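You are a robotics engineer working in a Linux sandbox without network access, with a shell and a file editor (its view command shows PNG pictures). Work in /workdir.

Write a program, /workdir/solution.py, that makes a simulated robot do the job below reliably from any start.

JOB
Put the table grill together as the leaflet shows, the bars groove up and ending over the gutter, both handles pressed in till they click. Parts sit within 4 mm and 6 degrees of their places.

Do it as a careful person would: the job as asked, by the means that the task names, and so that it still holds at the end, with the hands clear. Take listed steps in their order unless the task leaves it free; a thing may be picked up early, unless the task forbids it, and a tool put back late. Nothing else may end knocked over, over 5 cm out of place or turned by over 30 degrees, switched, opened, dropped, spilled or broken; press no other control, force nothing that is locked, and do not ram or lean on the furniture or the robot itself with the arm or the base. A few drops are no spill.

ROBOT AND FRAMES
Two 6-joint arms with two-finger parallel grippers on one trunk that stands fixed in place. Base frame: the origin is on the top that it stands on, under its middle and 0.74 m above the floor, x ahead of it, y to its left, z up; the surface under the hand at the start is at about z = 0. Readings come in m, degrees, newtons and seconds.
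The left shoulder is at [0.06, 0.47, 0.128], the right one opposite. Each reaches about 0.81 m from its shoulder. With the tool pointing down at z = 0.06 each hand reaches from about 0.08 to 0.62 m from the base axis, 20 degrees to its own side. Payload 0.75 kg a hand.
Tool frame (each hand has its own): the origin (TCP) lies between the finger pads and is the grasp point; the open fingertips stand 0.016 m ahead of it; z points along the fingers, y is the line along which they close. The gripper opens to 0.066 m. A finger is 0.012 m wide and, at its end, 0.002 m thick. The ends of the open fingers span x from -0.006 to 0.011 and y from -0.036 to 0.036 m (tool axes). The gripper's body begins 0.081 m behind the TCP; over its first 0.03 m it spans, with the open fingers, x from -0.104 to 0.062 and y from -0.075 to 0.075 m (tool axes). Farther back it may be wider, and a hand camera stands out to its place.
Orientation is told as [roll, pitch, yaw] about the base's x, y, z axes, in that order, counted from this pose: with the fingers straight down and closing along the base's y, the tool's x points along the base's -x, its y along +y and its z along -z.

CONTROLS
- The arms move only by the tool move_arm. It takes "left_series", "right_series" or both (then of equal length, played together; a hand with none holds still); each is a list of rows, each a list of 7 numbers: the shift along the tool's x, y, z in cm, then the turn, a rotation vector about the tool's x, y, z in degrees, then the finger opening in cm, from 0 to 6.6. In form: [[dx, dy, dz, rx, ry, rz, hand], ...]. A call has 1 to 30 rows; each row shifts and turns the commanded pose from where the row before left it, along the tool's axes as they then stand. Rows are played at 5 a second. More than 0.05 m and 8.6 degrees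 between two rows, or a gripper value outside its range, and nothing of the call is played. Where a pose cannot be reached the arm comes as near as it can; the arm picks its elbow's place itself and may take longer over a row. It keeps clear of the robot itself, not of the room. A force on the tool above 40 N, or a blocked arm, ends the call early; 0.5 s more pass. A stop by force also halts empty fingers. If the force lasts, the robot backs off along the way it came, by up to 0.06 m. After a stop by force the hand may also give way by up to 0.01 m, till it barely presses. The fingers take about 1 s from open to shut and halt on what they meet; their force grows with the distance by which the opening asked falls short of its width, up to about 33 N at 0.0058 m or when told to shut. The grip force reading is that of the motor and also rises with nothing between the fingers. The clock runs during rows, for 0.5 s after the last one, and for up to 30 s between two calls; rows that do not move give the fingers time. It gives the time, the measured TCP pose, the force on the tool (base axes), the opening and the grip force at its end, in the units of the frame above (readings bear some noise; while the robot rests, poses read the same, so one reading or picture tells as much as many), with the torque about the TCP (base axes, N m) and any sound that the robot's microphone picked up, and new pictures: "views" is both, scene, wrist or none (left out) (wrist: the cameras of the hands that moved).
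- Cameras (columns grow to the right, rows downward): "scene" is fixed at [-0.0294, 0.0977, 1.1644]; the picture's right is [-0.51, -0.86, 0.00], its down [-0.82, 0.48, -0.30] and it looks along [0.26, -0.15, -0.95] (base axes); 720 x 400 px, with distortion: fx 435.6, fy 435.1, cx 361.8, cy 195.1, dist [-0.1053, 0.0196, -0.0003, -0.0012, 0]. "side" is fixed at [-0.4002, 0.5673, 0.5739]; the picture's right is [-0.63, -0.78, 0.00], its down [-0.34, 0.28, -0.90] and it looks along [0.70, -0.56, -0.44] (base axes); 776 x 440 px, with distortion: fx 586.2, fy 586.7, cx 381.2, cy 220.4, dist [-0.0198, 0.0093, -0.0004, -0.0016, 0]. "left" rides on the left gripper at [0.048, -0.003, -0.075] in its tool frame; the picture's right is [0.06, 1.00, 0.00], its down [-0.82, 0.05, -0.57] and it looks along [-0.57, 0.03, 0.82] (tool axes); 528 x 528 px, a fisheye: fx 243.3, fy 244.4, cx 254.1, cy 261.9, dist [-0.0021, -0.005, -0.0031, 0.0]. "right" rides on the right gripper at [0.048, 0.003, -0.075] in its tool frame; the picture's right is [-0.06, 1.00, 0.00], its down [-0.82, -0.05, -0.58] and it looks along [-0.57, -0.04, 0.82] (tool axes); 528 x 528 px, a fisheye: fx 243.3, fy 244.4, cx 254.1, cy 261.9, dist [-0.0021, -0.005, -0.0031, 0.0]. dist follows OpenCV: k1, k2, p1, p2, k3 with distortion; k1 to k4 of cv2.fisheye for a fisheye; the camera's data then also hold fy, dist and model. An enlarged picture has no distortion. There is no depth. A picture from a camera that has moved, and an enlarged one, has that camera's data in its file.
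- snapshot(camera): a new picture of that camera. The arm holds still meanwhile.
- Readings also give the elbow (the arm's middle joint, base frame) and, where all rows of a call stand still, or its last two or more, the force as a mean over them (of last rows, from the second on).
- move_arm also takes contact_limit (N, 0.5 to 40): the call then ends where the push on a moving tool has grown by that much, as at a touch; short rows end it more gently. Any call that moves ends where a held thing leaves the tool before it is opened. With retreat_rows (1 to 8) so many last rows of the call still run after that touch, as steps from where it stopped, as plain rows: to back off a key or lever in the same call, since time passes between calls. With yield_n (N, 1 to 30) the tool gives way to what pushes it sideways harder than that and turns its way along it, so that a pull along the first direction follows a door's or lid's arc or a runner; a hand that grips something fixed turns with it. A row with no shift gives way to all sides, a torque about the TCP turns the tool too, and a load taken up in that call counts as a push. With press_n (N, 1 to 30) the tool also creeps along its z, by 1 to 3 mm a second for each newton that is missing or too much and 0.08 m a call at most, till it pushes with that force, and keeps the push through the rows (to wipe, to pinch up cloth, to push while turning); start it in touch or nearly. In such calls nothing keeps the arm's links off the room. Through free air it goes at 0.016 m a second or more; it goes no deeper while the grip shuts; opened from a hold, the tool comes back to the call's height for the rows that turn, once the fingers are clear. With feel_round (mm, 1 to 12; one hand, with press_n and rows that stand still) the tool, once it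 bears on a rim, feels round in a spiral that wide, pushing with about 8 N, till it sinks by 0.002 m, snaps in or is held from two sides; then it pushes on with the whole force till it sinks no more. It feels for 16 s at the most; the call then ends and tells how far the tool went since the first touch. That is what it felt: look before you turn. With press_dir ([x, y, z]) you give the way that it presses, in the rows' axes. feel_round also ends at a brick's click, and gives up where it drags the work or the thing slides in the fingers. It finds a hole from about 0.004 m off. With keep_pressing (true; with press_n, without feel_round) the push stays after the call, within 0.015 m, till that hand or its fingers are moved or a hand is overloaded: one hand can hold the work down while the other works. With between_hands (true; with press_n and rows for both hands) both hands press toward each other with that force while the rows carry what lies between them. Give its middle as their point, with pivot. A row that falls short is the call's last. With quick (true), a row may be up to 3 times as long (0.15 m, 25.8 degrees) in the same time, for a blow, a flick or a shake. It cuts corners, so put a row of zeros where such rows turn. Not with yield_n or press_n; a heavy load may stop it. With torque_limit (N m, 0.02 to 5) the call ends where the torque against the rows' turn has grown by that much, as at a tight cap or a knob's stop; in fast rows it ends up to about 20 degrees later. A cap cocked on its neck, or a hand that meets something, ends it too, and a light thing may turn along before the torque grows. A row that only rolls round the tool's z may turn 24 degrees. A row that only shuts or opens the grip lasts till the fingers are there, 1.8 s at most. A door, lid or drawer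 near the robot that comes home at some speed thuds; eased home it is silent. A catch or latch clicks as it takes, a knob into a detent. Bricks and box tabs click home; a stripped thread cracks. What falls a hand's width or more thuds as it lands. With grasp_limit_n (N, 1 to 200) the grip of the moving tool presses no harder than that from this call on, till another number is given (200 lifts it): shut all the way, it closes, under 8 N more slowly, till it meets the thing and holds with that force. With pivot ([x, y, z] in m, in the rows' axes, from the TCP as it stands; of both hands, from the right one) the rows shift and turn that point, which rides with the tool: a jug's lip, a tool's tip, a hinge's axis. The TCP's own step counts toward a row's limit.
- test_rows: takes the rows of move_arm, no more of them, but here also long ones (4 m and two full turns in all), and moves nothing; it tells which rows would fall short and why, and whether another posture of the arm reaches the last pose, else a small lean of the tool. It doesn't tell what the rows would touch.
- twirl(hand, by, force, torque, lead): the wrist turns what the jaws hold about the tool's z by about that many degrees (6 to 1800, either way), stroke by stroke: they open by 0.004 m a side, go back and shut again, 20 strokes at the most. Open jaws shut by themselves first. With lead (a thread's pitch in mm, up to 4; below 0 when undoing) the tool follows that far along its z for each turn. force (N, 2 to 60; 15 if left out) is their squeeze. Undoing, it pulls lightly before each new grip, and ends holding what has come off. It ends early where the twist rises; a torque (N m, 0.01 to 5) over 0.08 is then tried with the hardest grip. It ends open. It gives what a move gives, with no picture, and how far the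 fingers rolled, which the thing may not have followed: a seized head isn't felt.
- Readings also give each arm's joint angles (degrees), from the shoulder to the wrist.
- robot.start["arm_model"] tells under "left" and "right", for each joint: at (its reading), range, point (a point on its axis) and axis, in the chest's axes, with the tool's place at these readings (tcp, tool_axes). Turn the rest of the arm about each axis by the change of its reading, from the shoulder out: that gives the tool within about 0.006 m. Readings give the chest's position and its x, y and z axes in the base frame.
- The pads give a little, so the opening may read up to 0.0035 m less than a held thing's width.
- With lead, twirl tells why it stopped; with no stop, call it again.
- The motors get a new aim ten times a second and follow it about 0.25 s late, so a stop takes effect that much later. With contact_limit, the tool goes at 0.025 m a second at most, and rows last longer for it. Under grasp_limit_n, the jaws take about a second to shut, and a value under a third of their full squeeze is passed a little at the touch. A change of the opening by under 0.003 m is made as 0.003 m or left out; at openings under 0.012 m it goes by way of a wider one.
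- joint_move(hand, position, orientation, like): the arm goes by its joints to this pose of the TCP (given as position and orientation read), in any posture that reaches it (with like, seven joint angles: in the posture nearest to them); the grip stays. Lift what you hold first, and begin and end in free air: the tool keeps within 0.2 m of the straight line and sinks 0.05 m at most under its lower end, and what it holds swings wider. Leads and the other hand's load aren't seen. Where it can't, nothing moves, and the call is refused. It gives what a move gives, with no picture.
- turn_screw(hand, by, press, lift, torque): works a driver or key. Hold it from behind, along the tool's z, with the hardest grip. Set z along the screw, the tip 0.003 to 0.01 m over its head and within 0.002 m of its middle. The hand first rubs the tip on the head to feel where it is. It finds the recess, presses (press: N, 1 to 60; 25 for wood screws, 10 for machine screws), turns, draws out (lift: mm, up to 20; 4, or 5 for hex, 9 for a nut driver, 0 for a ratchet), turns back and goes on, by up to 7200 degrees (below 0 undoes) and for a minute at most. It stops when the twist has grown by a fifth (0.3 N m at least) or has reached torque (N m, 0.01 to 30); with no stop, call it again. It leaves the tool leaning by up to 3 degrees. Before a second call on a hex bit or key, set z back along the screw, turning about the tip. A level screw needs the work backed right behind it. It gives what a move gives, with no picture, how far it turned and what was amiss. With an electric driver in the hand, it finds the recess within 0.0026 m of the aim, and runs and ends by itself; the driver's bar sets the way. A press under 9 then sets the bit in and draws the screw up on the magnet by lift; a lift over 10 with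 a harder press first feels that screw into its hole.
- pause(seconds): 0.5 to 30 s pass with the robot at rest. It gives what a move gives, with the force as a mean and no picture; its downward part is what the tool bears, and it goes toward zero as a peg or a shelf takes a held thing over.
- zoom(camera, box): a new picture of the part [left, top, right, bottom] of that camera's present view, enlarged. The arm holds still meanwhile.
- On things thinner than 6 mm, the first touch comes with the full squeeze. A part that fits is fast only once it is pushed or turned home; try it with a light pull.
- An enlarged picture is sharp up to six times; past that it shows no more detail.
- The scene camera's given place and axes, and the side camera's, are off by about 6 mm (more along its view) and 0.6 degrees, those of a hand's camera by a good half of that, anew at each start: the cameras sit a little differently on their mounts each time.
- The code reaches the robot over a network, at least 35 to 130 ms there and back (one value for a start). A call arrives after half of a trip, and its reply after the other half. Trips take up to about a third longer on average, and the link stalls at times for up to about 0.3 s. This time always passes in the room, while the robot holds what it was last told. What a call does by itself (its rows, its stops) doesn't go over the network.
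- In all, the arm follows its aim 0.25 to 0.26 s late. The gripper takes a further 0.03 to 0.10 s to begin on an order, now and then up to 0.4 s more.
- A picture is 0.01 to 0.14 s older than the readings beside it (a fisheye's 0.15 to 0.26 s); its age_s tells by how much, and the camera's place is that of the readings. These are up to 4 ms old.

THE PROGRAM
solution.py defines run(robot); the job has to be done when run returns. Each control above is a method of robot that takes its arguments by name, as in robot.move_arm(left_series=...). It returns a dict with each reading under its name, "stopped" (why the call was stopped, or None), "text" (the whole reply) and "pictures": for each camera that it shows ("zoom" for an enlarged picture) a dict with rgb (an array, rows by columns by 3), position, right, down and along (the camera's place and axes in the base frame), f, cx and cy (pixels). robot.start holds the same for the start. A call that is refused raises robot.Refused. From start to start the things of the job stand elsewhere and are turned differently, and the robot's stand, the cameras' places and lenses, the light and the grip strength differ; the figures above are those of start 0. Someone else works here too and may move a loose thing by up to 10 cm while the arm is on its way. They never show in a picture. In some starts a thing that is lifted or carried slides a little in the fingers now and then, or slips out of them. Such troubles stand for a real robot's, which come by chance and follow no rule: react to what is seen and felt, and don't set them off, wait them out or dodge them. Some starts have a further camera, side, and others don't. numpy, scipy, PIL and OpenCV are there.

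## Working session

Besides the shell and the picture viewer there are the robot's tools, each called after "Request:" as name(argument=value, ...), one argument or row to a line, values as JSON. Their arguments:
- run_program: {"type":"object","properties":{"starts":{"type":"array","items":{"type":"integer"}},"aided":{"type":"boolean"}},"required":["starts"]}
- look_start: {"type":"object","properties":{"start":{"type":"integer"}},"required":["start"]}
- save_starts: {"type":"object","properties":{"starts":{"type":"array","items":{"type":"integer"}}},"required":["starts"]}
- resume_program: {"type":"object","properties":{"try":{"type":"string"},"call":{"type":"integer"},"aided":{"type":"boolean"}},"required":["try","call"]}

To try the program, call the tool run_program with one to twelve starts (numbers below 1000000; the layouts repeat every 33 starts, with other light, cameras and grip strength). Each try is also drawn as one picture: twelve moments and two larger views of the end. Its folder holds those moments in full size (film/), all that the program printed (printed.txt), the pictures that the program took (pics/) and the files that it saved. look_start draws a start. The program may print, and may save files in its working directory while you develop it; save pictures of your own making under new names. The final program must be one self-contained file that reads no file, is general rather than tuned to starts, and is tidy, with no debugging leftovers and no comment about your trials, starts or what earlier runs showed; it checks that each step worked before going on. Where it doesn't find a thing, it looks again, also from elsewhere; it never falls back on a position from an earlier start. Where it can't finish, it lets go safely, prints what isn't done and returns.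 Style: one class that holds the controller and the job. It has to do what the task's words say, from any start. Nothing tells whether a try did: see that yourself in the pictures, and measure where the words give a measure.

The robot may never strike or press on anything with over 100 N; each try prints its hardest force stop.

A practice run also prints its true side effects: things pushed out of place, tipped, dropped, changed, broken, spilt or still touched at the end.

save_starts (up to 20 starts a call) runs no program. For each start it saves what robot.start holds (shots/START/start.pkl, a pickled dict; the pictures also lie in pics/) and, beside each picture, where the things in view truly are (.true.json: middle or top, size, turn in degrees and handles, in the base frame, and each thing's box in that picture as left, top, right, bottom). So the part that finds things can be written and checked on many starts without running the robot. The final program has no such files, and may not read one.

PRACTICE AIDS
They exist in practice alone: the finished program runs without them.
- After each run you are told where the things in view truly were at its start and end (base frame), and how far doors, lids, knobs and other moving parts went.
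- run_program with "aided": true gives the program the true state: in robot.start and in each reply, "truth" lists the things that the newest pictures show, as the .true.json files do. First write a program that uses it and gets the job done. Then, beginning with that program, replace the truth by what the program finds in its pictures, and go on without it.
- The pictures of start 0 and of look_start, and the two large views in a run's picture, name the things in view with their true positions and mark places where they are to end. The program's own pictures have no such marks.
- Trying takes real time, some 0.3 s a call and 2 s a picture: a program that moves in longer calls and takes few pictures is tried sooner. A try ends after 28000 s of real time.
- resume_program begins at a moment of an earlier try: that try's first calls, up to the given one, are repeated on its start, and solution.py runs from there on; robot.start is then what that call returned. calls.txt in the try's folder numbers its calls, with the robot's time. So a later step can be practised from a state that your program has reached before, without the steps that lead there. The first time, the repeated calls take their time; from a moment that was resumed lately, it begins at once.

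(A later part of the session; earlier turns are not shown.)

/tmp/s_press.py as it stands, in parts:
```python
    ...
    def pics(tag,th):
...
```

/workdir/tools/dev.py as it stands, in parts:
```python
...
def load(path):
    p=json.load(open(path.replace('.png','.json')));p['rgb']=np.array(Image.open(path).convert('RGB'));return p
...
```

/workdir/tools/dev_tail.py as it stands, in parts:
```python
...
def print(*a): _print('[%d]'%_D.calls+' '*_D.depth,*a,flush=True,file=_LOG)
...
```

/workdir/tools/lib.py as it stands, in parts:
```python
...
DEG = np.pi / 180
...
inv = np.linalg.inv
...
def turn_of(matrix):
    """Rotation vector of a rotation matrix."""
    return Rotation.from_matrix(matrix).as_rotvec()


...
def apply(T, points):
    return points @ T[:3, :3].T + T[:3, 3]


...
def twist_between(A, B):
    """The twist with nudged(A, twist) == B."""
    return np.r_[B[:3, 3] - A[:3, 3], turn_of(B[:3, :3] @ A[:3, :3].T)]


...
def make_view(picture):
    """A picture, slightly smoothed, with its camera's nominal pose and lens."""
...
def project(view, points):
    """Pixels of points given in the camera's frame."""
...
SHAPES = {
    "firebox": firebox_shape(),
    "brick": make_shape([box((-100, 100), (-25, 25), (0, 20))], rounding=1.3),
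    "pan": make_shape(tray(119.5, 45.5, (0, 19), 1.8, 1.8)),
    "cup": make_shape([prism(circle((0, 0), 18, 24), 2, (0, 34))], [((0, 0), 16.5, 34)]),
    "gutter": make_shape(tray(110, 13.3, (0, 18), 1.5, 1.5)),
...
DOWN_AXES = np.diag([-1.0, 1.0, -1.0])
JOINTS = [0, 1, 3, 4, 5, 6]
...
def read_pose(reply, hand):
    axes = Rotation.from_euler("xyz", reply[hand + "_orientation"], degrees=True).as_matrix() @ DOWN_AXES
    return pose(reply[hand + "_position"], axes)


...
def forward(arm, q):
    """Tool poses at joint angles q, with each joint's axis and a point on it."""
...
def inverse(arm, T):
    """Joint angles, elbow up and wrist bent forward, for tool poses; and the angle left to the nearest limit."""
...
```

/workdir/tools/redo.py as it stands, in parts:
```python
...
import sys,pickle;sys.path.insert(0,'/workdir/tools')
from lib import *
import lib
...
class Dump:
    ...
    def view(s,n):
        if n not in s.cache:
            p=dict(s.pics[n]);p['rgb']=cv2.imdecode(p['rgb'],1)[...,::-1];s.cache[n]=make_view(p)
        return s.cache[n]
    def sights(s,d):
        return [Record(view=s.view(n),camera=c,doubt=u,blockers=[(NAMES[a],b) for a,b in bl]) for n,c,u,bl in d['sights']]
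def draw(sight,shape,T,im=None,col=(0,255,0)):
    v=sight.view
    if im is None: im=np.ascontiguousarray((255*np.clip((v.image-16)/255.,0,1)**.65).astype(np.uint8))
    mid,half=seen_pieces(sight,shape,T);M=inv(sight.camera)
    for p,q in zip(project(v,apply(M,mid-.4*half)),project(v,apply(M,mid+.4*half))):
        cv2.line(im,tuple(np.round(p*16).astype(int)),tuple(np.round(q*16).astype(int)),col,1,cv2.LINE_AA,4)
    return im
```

View /tmp/h2_d.png

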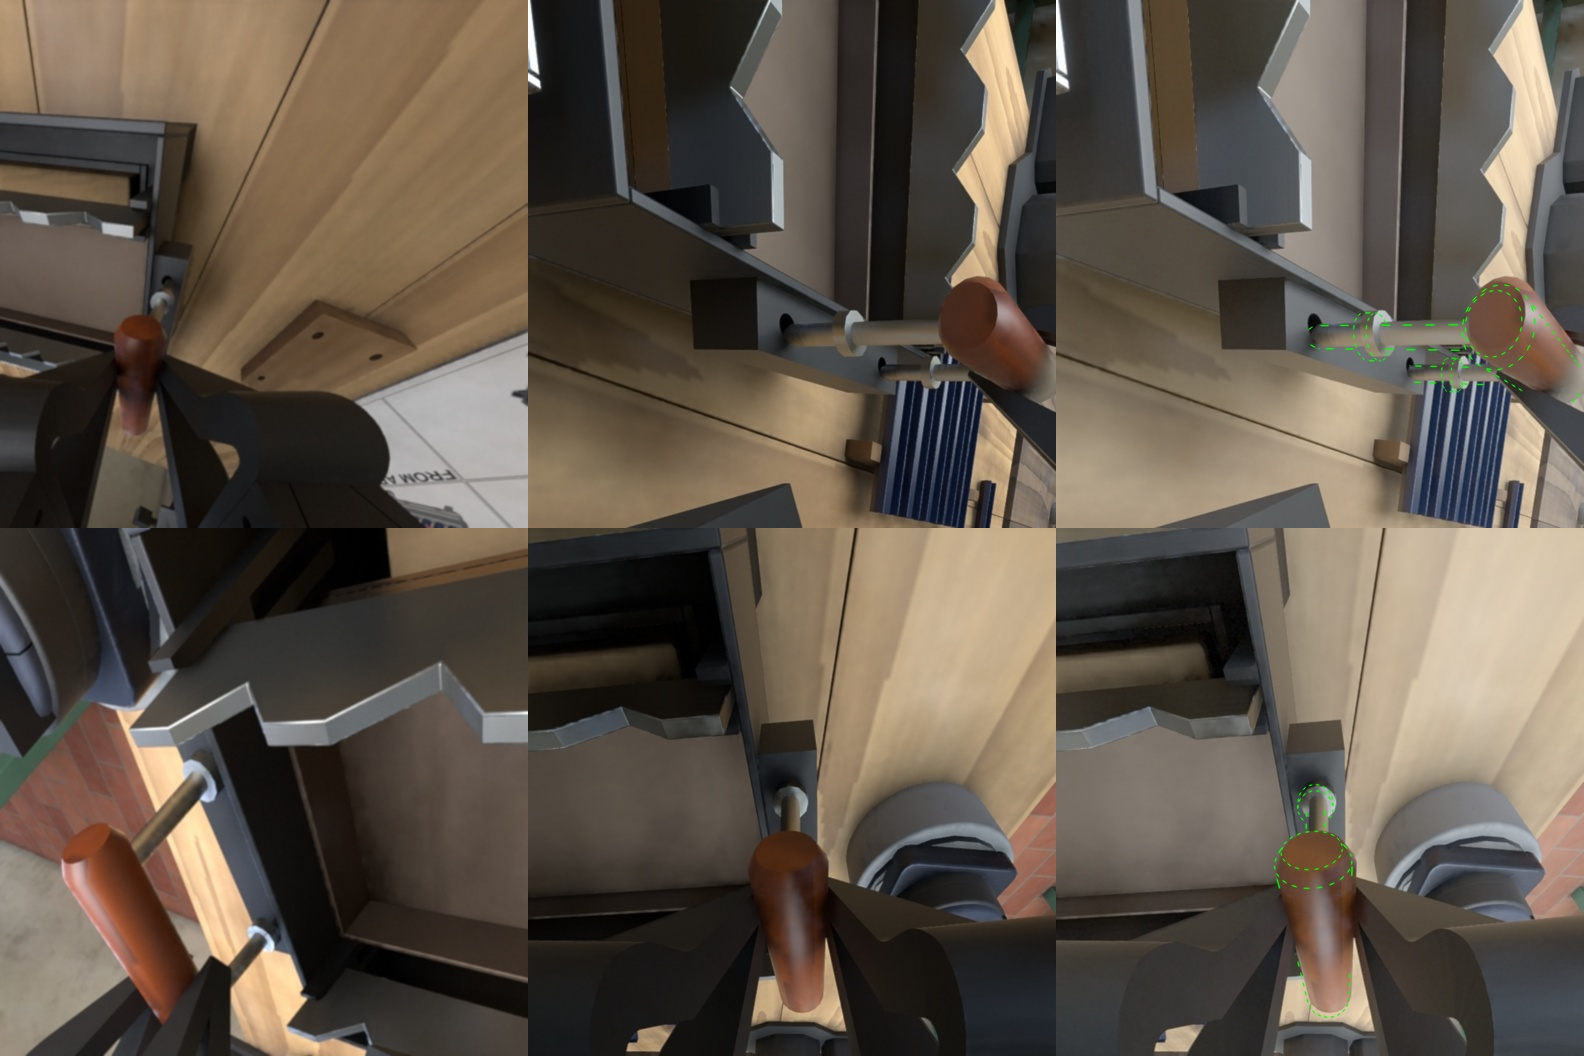

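```bash
cd /workdir && cat > /tmp/chk.py <<'E'
import sys;sys.path.insert(0,'tools')
from redo import *
D=Dump('028')
ims=[]
for d in D.fits:
    if d['who']=='anchor' and 474<d['call']<492:
        tw=twist_between(d['T'],d['out']);print(d['call'],d['hand'][0],'%.2f %d'%(d['support'],d['count']),tw[:3]*1000,tw[3:]/DEG,np.sqrt(np.diag(d['cov']))[:3]*1000)
        if d['call']>486:
            s=D.sights(d)[0];n=d['sights'][0][0];s.view=D.view(n+1)
            v=s.view;v.image=cv2.resize(v.image,None,fx=3,fy=3,interpolation=cv2.INTER_CUBIC);v.f=v.f*3;v.centre=(v.centre+.5)*3-.5;v.size=v.size*3
            im=draw(s,SHAPES['firebox'],d['out'])
            c=project(v,apply(inv(s.camera)@d['out'],np.array([.134,0,.088]))).astype(int)
            ims.append(im[c[1]-250:c[1]+250,c[0]-350:c[0]+350])
cv2.imwrite('/tmp/h2_e.png',np.hstack(ims)[...,::-1])
E
OMP_NUM_THREADS=1 python3 /tmp/chk.py
```

```text
477 right 0.80 167 [-0.3  0.4 -0.4] [ 0.   0.  -0.2] [1.3 1.3 0.7]
479 left 0.66 200 [ 0.5  0.3 -0.2] [ 0.2 -0.  -0.1] [0.8 0.9 0.5]
481 right 0.78 110 [-0.1 -0.1 -0.2] [ 0. -0.  0.] [0.7 0.8 0.7]
488 left 0.70 167 [ 0.6 -0.6 -0.4] [-0.  -0.1  0.2] [0.7 0.8 0.6]
490 right 0.80 99 [-0.1 -0.   0.1] [0. 0. 0.] [0.7 0.8 0.7]
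```

View /tmp/h2_e.png

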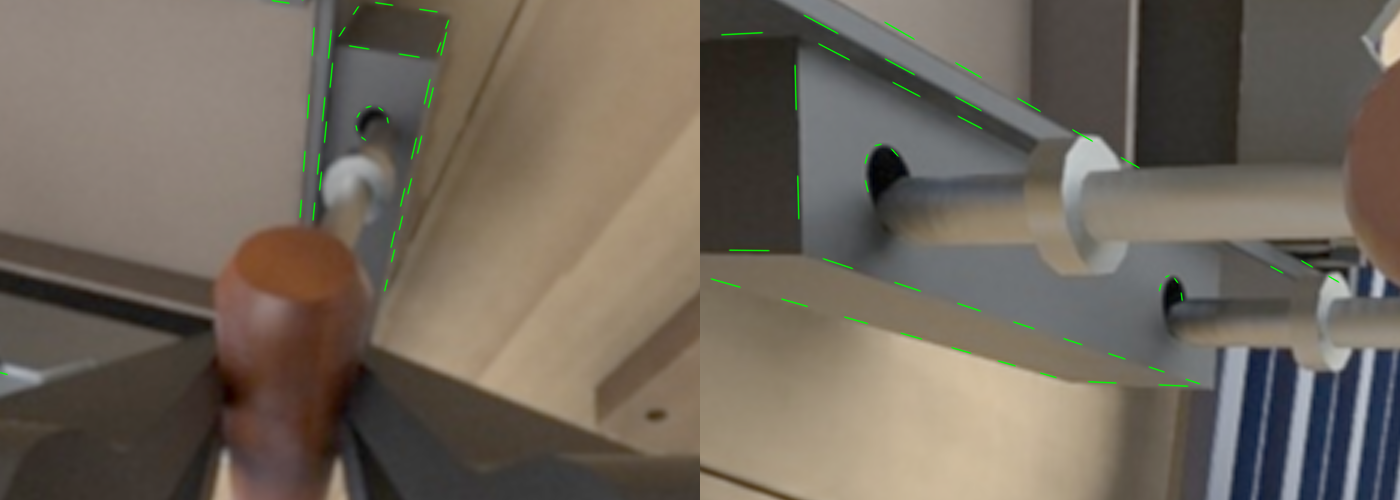

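```bash
cd /workdir && cat > /tmp/chk.py <<'E'
import sys;sys.path.insert(0,'tools')
from redo import *
D=Dump('028');M=pickle.load(open('runs/028_start0/moves.pkl','rb'))
st=pickle.load(open('runs/028_start0/state_0482.pkl','rb'))
h=st['hands'][0]
for kw,r,l in M:
    if 880<r['time']<910: print('move',r['time'],[k[:5]+str(len(v)) for k,v in kw.items() if 'series' in k],np.array(r['left_position'])*1000,r['left_orientation'])
for d in D.fits:
    if d['who']=='anchor' and 474<d['call']<492 and d['hand'][0]=='left':
        T=forward(h.arm,d['hand'][1])[0];print(d['call'],T[:3,3]*1000,Rotation.from_matrix(T[:3,:3]@DOWN_AXES).as_euler('xyz',degrees=True))
E
sed -i 's/^from lib import \*/from lib import */' tools/redo.py; OMP_NUM_THREADS=1 python3 /tmp/chk.py; sed -n 473,490p runs/028_start0/calls.txt | tr '\n' '|'
```

```text
move 881.5 ['right11'] [197.1 -44.1 374.9] [-76.8, -20.2, -24.4]
move 887.1 ['right25'] [196.9 -44.4 375.3] [-76.8, -20.3, -24.4]
move 890.9 ['left_16'] [356.8   4.5 169.4] [-19.9, -21.1, -75.4]
move 892.4 ['right2'] [357.1   4.5 169.5] [-19.9, -21.1, -75.5]
move 897.1 ['right20'] [357.8   4.3 169.8] [-19.8, -21.2, -75.5]
move 900.4 ['right10'] [358.2   4.3 169.8] [-19.8, -21.2, -75.4]
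move 901.5 ['left_1'] [359.1   4.1 161.7] [-19.6, -21.3, -75.1]
move 902.3 ['left_1'] [358.8   6.2 163.6] [-19.8, -21.7, -75.4]
move 903.0 ['left_1'] [359.6   6.8 161.6] [-19.6, -21.9, -75.6]
move 904.8 ['left_6'] [360.4   7.2 157.8] [-19.3, -22.1, -75.3]
move 906.6 ['left_6'] [360.2   6.3 157.6] [-19.4, -22.4, -75.1]
479 [360.2   3.8 168.9] [-19.8 -21.2 -75.4]
488 [362.8   5.6 156.6] [-19.4 -22.5 -75. ]
473 887.1 s move_arm|474 890.9 s move_arm|475 892.4 s move_arm|476 897.1 s move_arm|477 897.2 s snapshot|478 897.3 s zoom|479 897.4 s snapshot|480 900.4 s move_arm|481 900.5 s snapshot|482 900.6 s zoom|483 901.5 s move_arm|484 902.3 s move_arm|485 903.0 s move_arm|486 904.8 s move_arm|487 906.6 s move_arm|488 906.6 s snapshot|489 906.8 s zoom|490 906.9 s snapshot|
```

```bash
cd /workdir && cat > /tmp/chk.py <<'E'
import sys;sys.path.insert(0,'tools')
from redo import *
D=Dump('028');M=pickle.load(open('runs/028_start0/moves.pkl','rb'))
st=pickle.load(open('runs/028_start0/state_0482.pkl','rb'))
calls=[int(l.split()[0]) for l in open('runs/028_start0/calls.txt') if 'move_arm' in l and int(l.split()[0])>350]
H={h.name:h for h in st['hands']}
for d in D.fits:
    if d['who']=='anchor':
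        n=d['hand'][0];k=max(i for i,c in enumerate(calls) if c<d['call']);r=M[k][1]
        T=forward(H[n].arm,d['hand'][1])[0];R=read_pose(r,n);E=inv(R)@T
        print(d['call'],n,d['hand'][2],'tool',E[:3,3]*1000,turn_of(E[:3,:3])/DEG,'base',(T-R)[:3,3]*1000,'gap %.0f'%(r[n+'_finger_gap']*1000),'moved' if n+'_series' in M[k][0] else '')
print(H['left'].mount[:3,3]*1000,H['right'].mount[:3,3]*1000)
E
OMP_NUM_THREADS=1 python3 /tmp/chk.py
```

```text
354 left None tool [-0.8  1.7  0.8] [-0. -0.  0.] base [ 2.  -0.1 -0.7] gap 66 moved
356 left None tool [-0.8  1.7  0.6] [-0. -0. -0.] base [ 1.9 -0.2 -0.7] gap 66 moved
360 left None tool [ 0.1 -0.   0.4] [-0. -0.  0.] base [ 0.1 -0.1 -0.4] gap 30 moved
369 right None tool [-0.2 -0.7  0.4] [-0. -0.  0.] base [ 0.5  0.1 -0.7] gap 66 moved
371 left handle tool [-0.1  1.9  0.8] [-0.1 -0.1 -0. ] base [ 1.8  0.1 -0.9] gap 17 
375 right None tool [-1.3 -0.7 -0.1] [-0.1 -0.   0. ] base [-1.1  1.   0.2] gap 35 moved
387 left None tool [0.5 3.7 0.3] [-0. -0. -0.] base [ 3.  -1.9 -1.4] gap 66 moved
389 right handle tool [-0.9 -0.7  0.4] [-0.1 -0.   0. ] base [ 0.5  1.1 -0. ] gap 16 
391 left None tool [0.4 3.2 0.1] [ 0. -0. -0.] base [ 2.2 -1.1 -2.1] gap 66 moved
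402 left None tool [-0.2  3.4  0.2] [-0.  -0.1  0. ] base [ 2.4 -1.6 -1.9] gap 66 
404 right handle tool [-0.6 -0.7  0.2] [-0.1  0.  -0. ] base [0.5 0.8 0.1] gap 16 moved
410 left None tool [ 0.   3.4 -0. ] [-0.  -0.1  0. ] base [ 2.4 -1.3 -2. ] gap 66 
412 right None tool [-0.7 -0.5 -0. ] [0.  0.  0.1] base [0.3 0.8 0.3] gap 34 moved
438 left None tool [ 0.2 -0.3  0.6] [-0.1 -0.  -0. ] base [-0.3 -0.4 -0.5] gap 66 
439 right None tool [-0.6 -1.2 -0.1] [-0.1 -0.   0. ] base [-0.9  1.1  0.1] gap 30 moved
443 right None tool [-0.7 -0.1  0.2] [-0.   0.1  0. ] base [0.1 0.8 0.2] gap 66 moved
445 right None tool [-1.  -0.6  0.3] [-0.1  0.   0. ] base [-0.2  1.2  0.2] gap 66 moved
450 right None tool [-0.  -0.3  0. ] [-0.  0. -0.] base [-0.1 -0.3 -0. ] gap 34 moved
462 left None tool [-0.2  2.   1.3] [ 0.  -0.1 -0.1] base [ 1.3 -0.5 -1.9] gap 66 moved
464 right handle tool [-0.9 -0.8  0.2] [-0.1 -0.1 -0. ] base [-0.4  1.1  0.3] gap 17 
467 left None tool [-0.5  2.3  0.7] [-0.  -0.  -0.1] base [ 1.1 -0.7 -2.1] gap 34 moved
477 right None tool [-0.5 -1.3  0.1] [-0.1  0.1  0. ] base [ 0.8  0.6 -1. ] gap 65 moved
479 left handle tool [-0.7  2.5  0.4] [-0.1 -0.  -0.1] base [ 2.4 -0.5 -0.9] gap 16 
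481 right None tool [-0.3 -0.6  0.2] [-0. -0. -0.] base [ 0.3  0.1 -0.6] gap 65 moved
488 left handle tool [-0.8  2.7  0.6] [-0.  -0.1 -0. ] base [ 2.6 -0.7 -1. ] gap 16 moved
490 right None tool [-0.6 -0.7  0.5] [-0. -0.  0.] base [ 0.4  0.5 -0.8] gap 65 
494 left handle tool [-0.5  2.8  0.6] [-0. -0. -0.] base [ 2.6 -0.4 -1.2] gap 14 moved
496 right None tool [-0.7 -0.7  0.3] [-0.  0. -0.] base [ 0.6  0.4 -0.8] gap 65 
502 left None tool [-0.9  2.5  0.3] [-0.  -0.1 -0. ] base [ 2.5 -0.6 -0.7] gap 34 moved
504 right None tool [-0.5 -0.6  0.4] [-0.   0.1  0. ] base [ 0.4  0.4 -0.7] gap 65 
508 right None tool [-0.5 -0.7  0.5] [-0.1  0.   0. ] base [ 0.4  0.8 -0.3] gap 65 moved
511 right None tool [-0.5 -0.5  0.2] [-0.1  0.  -0. ] base [0.4 0.6 0.2] gap 65 moved
516 right None tool [ 0.3 -0.8  0.2] [-0.  0.  0.] base [-0.8  0.1 -0.4] gap 35 moved
525 right None tool [-0.3 -0.6 -0.1] [-0. -0.  0.] base [-0.2 -0.6 -0. ] gap 66 moved
528 right None tool [ 0.4 -0.6  0.1] [-0. -0. -0.] base [-0.7  0.1 -0.2] gap 66 moved
531 right None tool [ 0.1 -0.3 -0.2] [-0.   0.1 -0. ] base [-0.4 -0.1  0.1] gap 66 moved
534 right None tool [-0.2 -0.4  0.4] [-0. -0.  0.] base [ 0.  -0.3 -0.5] gap 66 moved
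538 right None tool [-1.2 -0.7  0. ] [-0.1 -0.   0. ] base [0.3 1.3 0.3] gap 34 moved
[ 47.   -4.4 -74.1] [ 48.4   3.6 -74.3]
```

```bash
cd /workdir && cat > /tmp/chk.py <<'E'
import sys;sys.path.insert(0,'tools')
from redo import *
np.set_printoptions(precision=2)
D=Dump('028');M=pickle.load(open('runs/028_start0/moves.pkl','rb'))
st=pickle.load(open('runs/028_start0/state_0482.pkl','rb'))
calls=[int(l.split()[0]) for l in open('runs/028_start0/calls.txt') if 'move_arm' in l and int(l.split()[0])>350]
H={h.name:h for h in st['hands']}
for n in H:
    A=[];y=[];J=[]
    for d in D.fits:
        if d['who']=='anchor' and d['hand'][0]==n:
            k=max(i for i,c in enumerate(calls) if c<d['call']);r=M[k][1]
            C=make_view(dict(D.pics[d['sights'][0][0]],rgb=np.zeros((4,4,3)))).T;R=read_pose(r,n)
            A.append(np.hstack([np.eye(3),R[:3,:3]]));y.append((C-R)[:3,3])
            q=inverse(H[n].arm,R)[0]/DEG;J.append(np.abs(np.array(r[n+'_joint angles'])[JOINTS])-np.abs(q))
    A=np.vstack(A);y=np.concatenate(y);x=np.linalg.lstsq(A,y,rcond=None)[0]
    print(n,x*1000,'res',((y-A@x).reshape(-1,3)*1000).std(0),np.abs(y-A@x).max()*1000)
    print(np.array(J)[:8])
    # all moves: FK of joint readings vs the pose reading
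    m=D.start.get('arm_model')
print(D.start.keys())
E
OMP_NUM_THREADS=1 python3 /tmp/chk.py; python3 - <<'E'
import pickle,glob,numpy as np,sys
sys.path.insert(0,'/workdir/tools')
from lib import *
np.set_printoptions(precision=2,suppress=True)
for s in range(8):
    st=pickle.load(open(f'/workdir/shots/{s}/start.pkl','rb'))
    print(s,[(inv(read_pose(st,n))@make_view(st['pictures'][n]).T)[:3,3]*1000 for n in('left','right')],[ (np.array(st['arm_model'][n]['tcp'])+st['chest position']-st[n+'_position'])*1000 for n in ('left','right')])
E
```

```text
left [  1.03  -1.88  -0.69  48.06  -2.92 -74.75] res [0.14 0.13 0.18] 0.3734703061853001
[[ 0.07  0.06 -0.12 -0.08  0.08  0.02]
 [ 0.02  0.1  -0.12 -0.01  0.05 -0.02]
 [ 0.01  0.05 -0.18 -0.02  0.13 -0.12]
 [ 0.07  0.05 -0.02 -0.06  0.01 -0.04]
 [-0.03  0.14 -0.06 -0.07  0.08  0.05]
 [-0.    0.1  -0.08 -0.06  0.11  0.02]
 [ 0.01  0.06 -0.13 -0.08  0.05  0.06]
 [ 0.03  0.07 -0.    0.    0.03  0.12]]
right [ -0.18   0.55  -0.35  47.95   2.88 -74.59] res [0.15 0.15 0.14] 0.3068496814053294
[[ 0.   -0.    0.03  0.04 -0.05 -0.1 ]
 [-0.04 -0.04 -0.01 -0.08  0.07  0.11]
 [-0.01 -0.01  0.01  0.08  0.02  0.05]
 [-0.04 -0.02  0.01  0.05  0.05  0.19]
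 [ 0.08  0.04  0.05 -0.03  0.05 -0.1 ]
 [-0.04 -0.03  0.07  0.04 -0.04  0.09]
 [-0.01 -0.02  0.02 -0.17 -0.08 -0.16]
 [-0.02  0.02 -0.03 -0.09  0.02  0.02]]
dict_keys(['stopped', 'text', 'time', 'left_position', 'left_orientation', 'left_ft_force', 'left_moment', 'left_finger_gap', 'left_grip_force', 'left_joint angles', 'left_elbow', 'right_position', 'right_orientation', 'right_ft_force', 'right_moment', 'right_finger_gap', 'right_grip_force', 'right_joint angles', 'right_elbow', 'chest position', 'chest axes', 'taken', 'truth', 'arm_model'])
0 [array([ 47.  ,  -4.42, -74.11]), array([ 48.37,   3.62, -74.29])] [array([ 0.1, -0.2, -0.2]), array([ 0. , -0.2,  0. ])]
1 [array([ 49.53,  -1.44, -74.04]), array([ 47.54,   2.48, -74.26])] [array([0.1, 0.2, 0.1]), array([0.1, 0. , 0.2])]
2 [array([ 46.6 ,  -2.16, -74.21]), array([ 48.49,   3.02, -74.27])] [array([-0.,  0.,  0.]), array([0. , 0.1, 0. ])]
3 [array([ 47.97,  -4.7 , -73.92]), array([ 48.06,   3.43, -74.16])] [array([0. , 0.1, 0. ]), array([-0.2,  0. ,  0. ])]
4 [array([ 45.41,  -3.61, -73.04]), array([ 48.27,   2.96, -74.29])] [array([0.1, 0.2, 0. ]), array([0.2, 0.1, 0. ])]
5 [array([ 46.21,  -3.64, -74.14]), array([ 48.25,   3.45, -74.54])] [array([0.1, 0.1, 0. ]), array([-0.2,  0. ,  0.1])]
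6 [array([ 48.04,  -1.16, -74.2 ]), array([ 47.92,   2.37, -74.37])] [array([ 0.1,  0.2, -0.3]), array([ 0.2,  0.1, -0.2])]
7 [array([ 49.44,  -1.88, -74.03]), array([ 47.49,   2.31, -74.39])] [array([0. , 0.1, 0.1]), array([-0.1,  0. ,  0.2])]
```

```bash
cd /workdir; grep -h -E "plan_pick bar|close_on.* bar|TEXT|TROUBLE|hand_over|verify bar" runs/024_start0/dev.txt | awk -F'[][]' '$2<700' | cut -c1-200; cat > /tmp/chk.py <<'E'
import pickle,numpy as np
M=pickle.load(open('/workdir/runs/028_start0/moves.pkl','rb'))
print(M[40][1]['text'][:1500])
E
python3 /tmp/chk.py
```

```text
[356]  plan_pick bar bar 1 left cost 0.1 at [-1.4 -0.  24.3] z [ 0.2  0.  -1. ]
[364]  close_on left bar gap 23.7
[365]    TEXT ['stopped in row 8 (left hand): the held thing left the tool; the commanded pose is now the measured one']
[365]  TROUBLE the bar has slipped out of the fingers ['pick', 'glide', 'follow', '_play2', 'play']
[388]  plan_pick bar bar 1 left cost 1.2 at [-1.4 -0.  24.3] z [ 0.2  0.  -1. ]
[396]  close_on left bar gap 23.4
[416]  verify bar 1 bar off seat [-0.5 -1.8  0.1] [0.1 0.5 0. ]
[423]  plan_pick bar bar 2 left cost 1.8 at [-20.    0.   23.5] z [ 0.  0. -1.]
[430]  close_on left bar gap 23.4
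[450]  verify bar 2 bar off seat [-0.3 -1.6 -0.2] [ 0.2  0.7 -0.1]
[457]  plan_pick bar bar 3 left cost 1.7 at [-20.    0.   23.5] z [ 0.  0. -1.]
[466]  close_on left bar gap 23.4
[468]    TEXT ['stopped in row 6 (left hand): the held thing left the tool; the commanded pose is now the measured one']
[468]  TROUBLE the bar has slipped out of the fingers ['install', 'travel', 'follow', '_play2', 'play']
[493]  plan_pick bar bar 3 left cost 1.1 at [20.   0.  23.5] z [ 0. -0. -1.]
[502]  close_on left bar gap 23.4
[522]  verify bar 3 bar off seat [-0.3 -1.3  0. ] [ 0.2  0.2 -0.1]
[529]  plan_pick bar bar 4 left cost 7.7 at [-1.4  5.2 18.7] z [ 0.2 -0.7 -0.6]
[540]  close_on left bar gap 20.5
[542]    TEXT ['stopped in row 9 (left hand): the held thing left the tool; the commanded pose is now the measured one']
[542]  TROUBLE the bar has slipped out of the fingers ['install', 'travel', 'follow', '_play2', 'play']
[566]  plan_pick bar bar 4 left cost 2.5 at [20.   0.  23.5] z [ 0. -0. -1.]
[577]  close_on left bar gap 23.4
[598]  verify bar 4 bar off seat [ 0.1 -0.9  0.2] [0.2 0.2 0. ]
[605]  plan_pick bar bar 5 left cost 1.7 at [ 1.4  0.  24.3] z [-0.2 -0.  -1. ]
[613]  close_on left bar gap 23.4
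[633]  verify bar 5 bar off seat [ 0.1 -0.6  0.2] [ 0.3  0.2 -0.2]
[639]  TROUBLE the bar has gone ['inspect']
[660]  plan_pick bar bar 6 left cost 12.0 at [-42.7   5.4  18.9] z [ 0.3 -0.7 -0.6]
[671]  close_on left bar gap 20.6
[699]  verify bar 6 bar off seat [-0.  -2.2 -0.4] [0.1 0.2 0. ]
time: 778.6
left_position: [0.1738, 0.0011, 0.1891]
left_orientation: [-52.0, -42.9, -77.7]
left_ft_force: [0.0, 0.7, 0.5]
left_mean force: [-0.29, 0.22, 0.43]
left_moment: [0.0, -0.04, -0.01]
left_finger_gap: 0.0659
left_grip_force: 0.0
left_joint angles: [54.8, 19.2, 0.0, 92.9, 66.4, 76.0, -67.7]
left_elbow: [0.149, 0.3439, 0.392]
right_position: [0.1022, -0.0872, 0.1827]
right_orientation: [-2.0, -18.1, 103.3]
right_ft_force: [-1.0, 0.5, -1.5]
right_mean force: [-0.43, -0.31, -1.64]
right_moment: [0.01, 0.03, 0.03]
right_finger_gap: 0.0342
right_grip_force: 0.1
right_joint angles: [81.3, -5.5, 0.0, 107.0, 5.5, 61.1, -23.6]
right_elbow: [0.0651, -0.4401, 0.432]
right joints allow a turn about the tool's z of: [190.0, -150.0]
chest position: [0.0001, -0.0001, 0.1279]
chest axes: [[1.0, 0.0, 0.0], [0.0, 1.0, 0.0], [0.0, 0.0, 1.0]]
```

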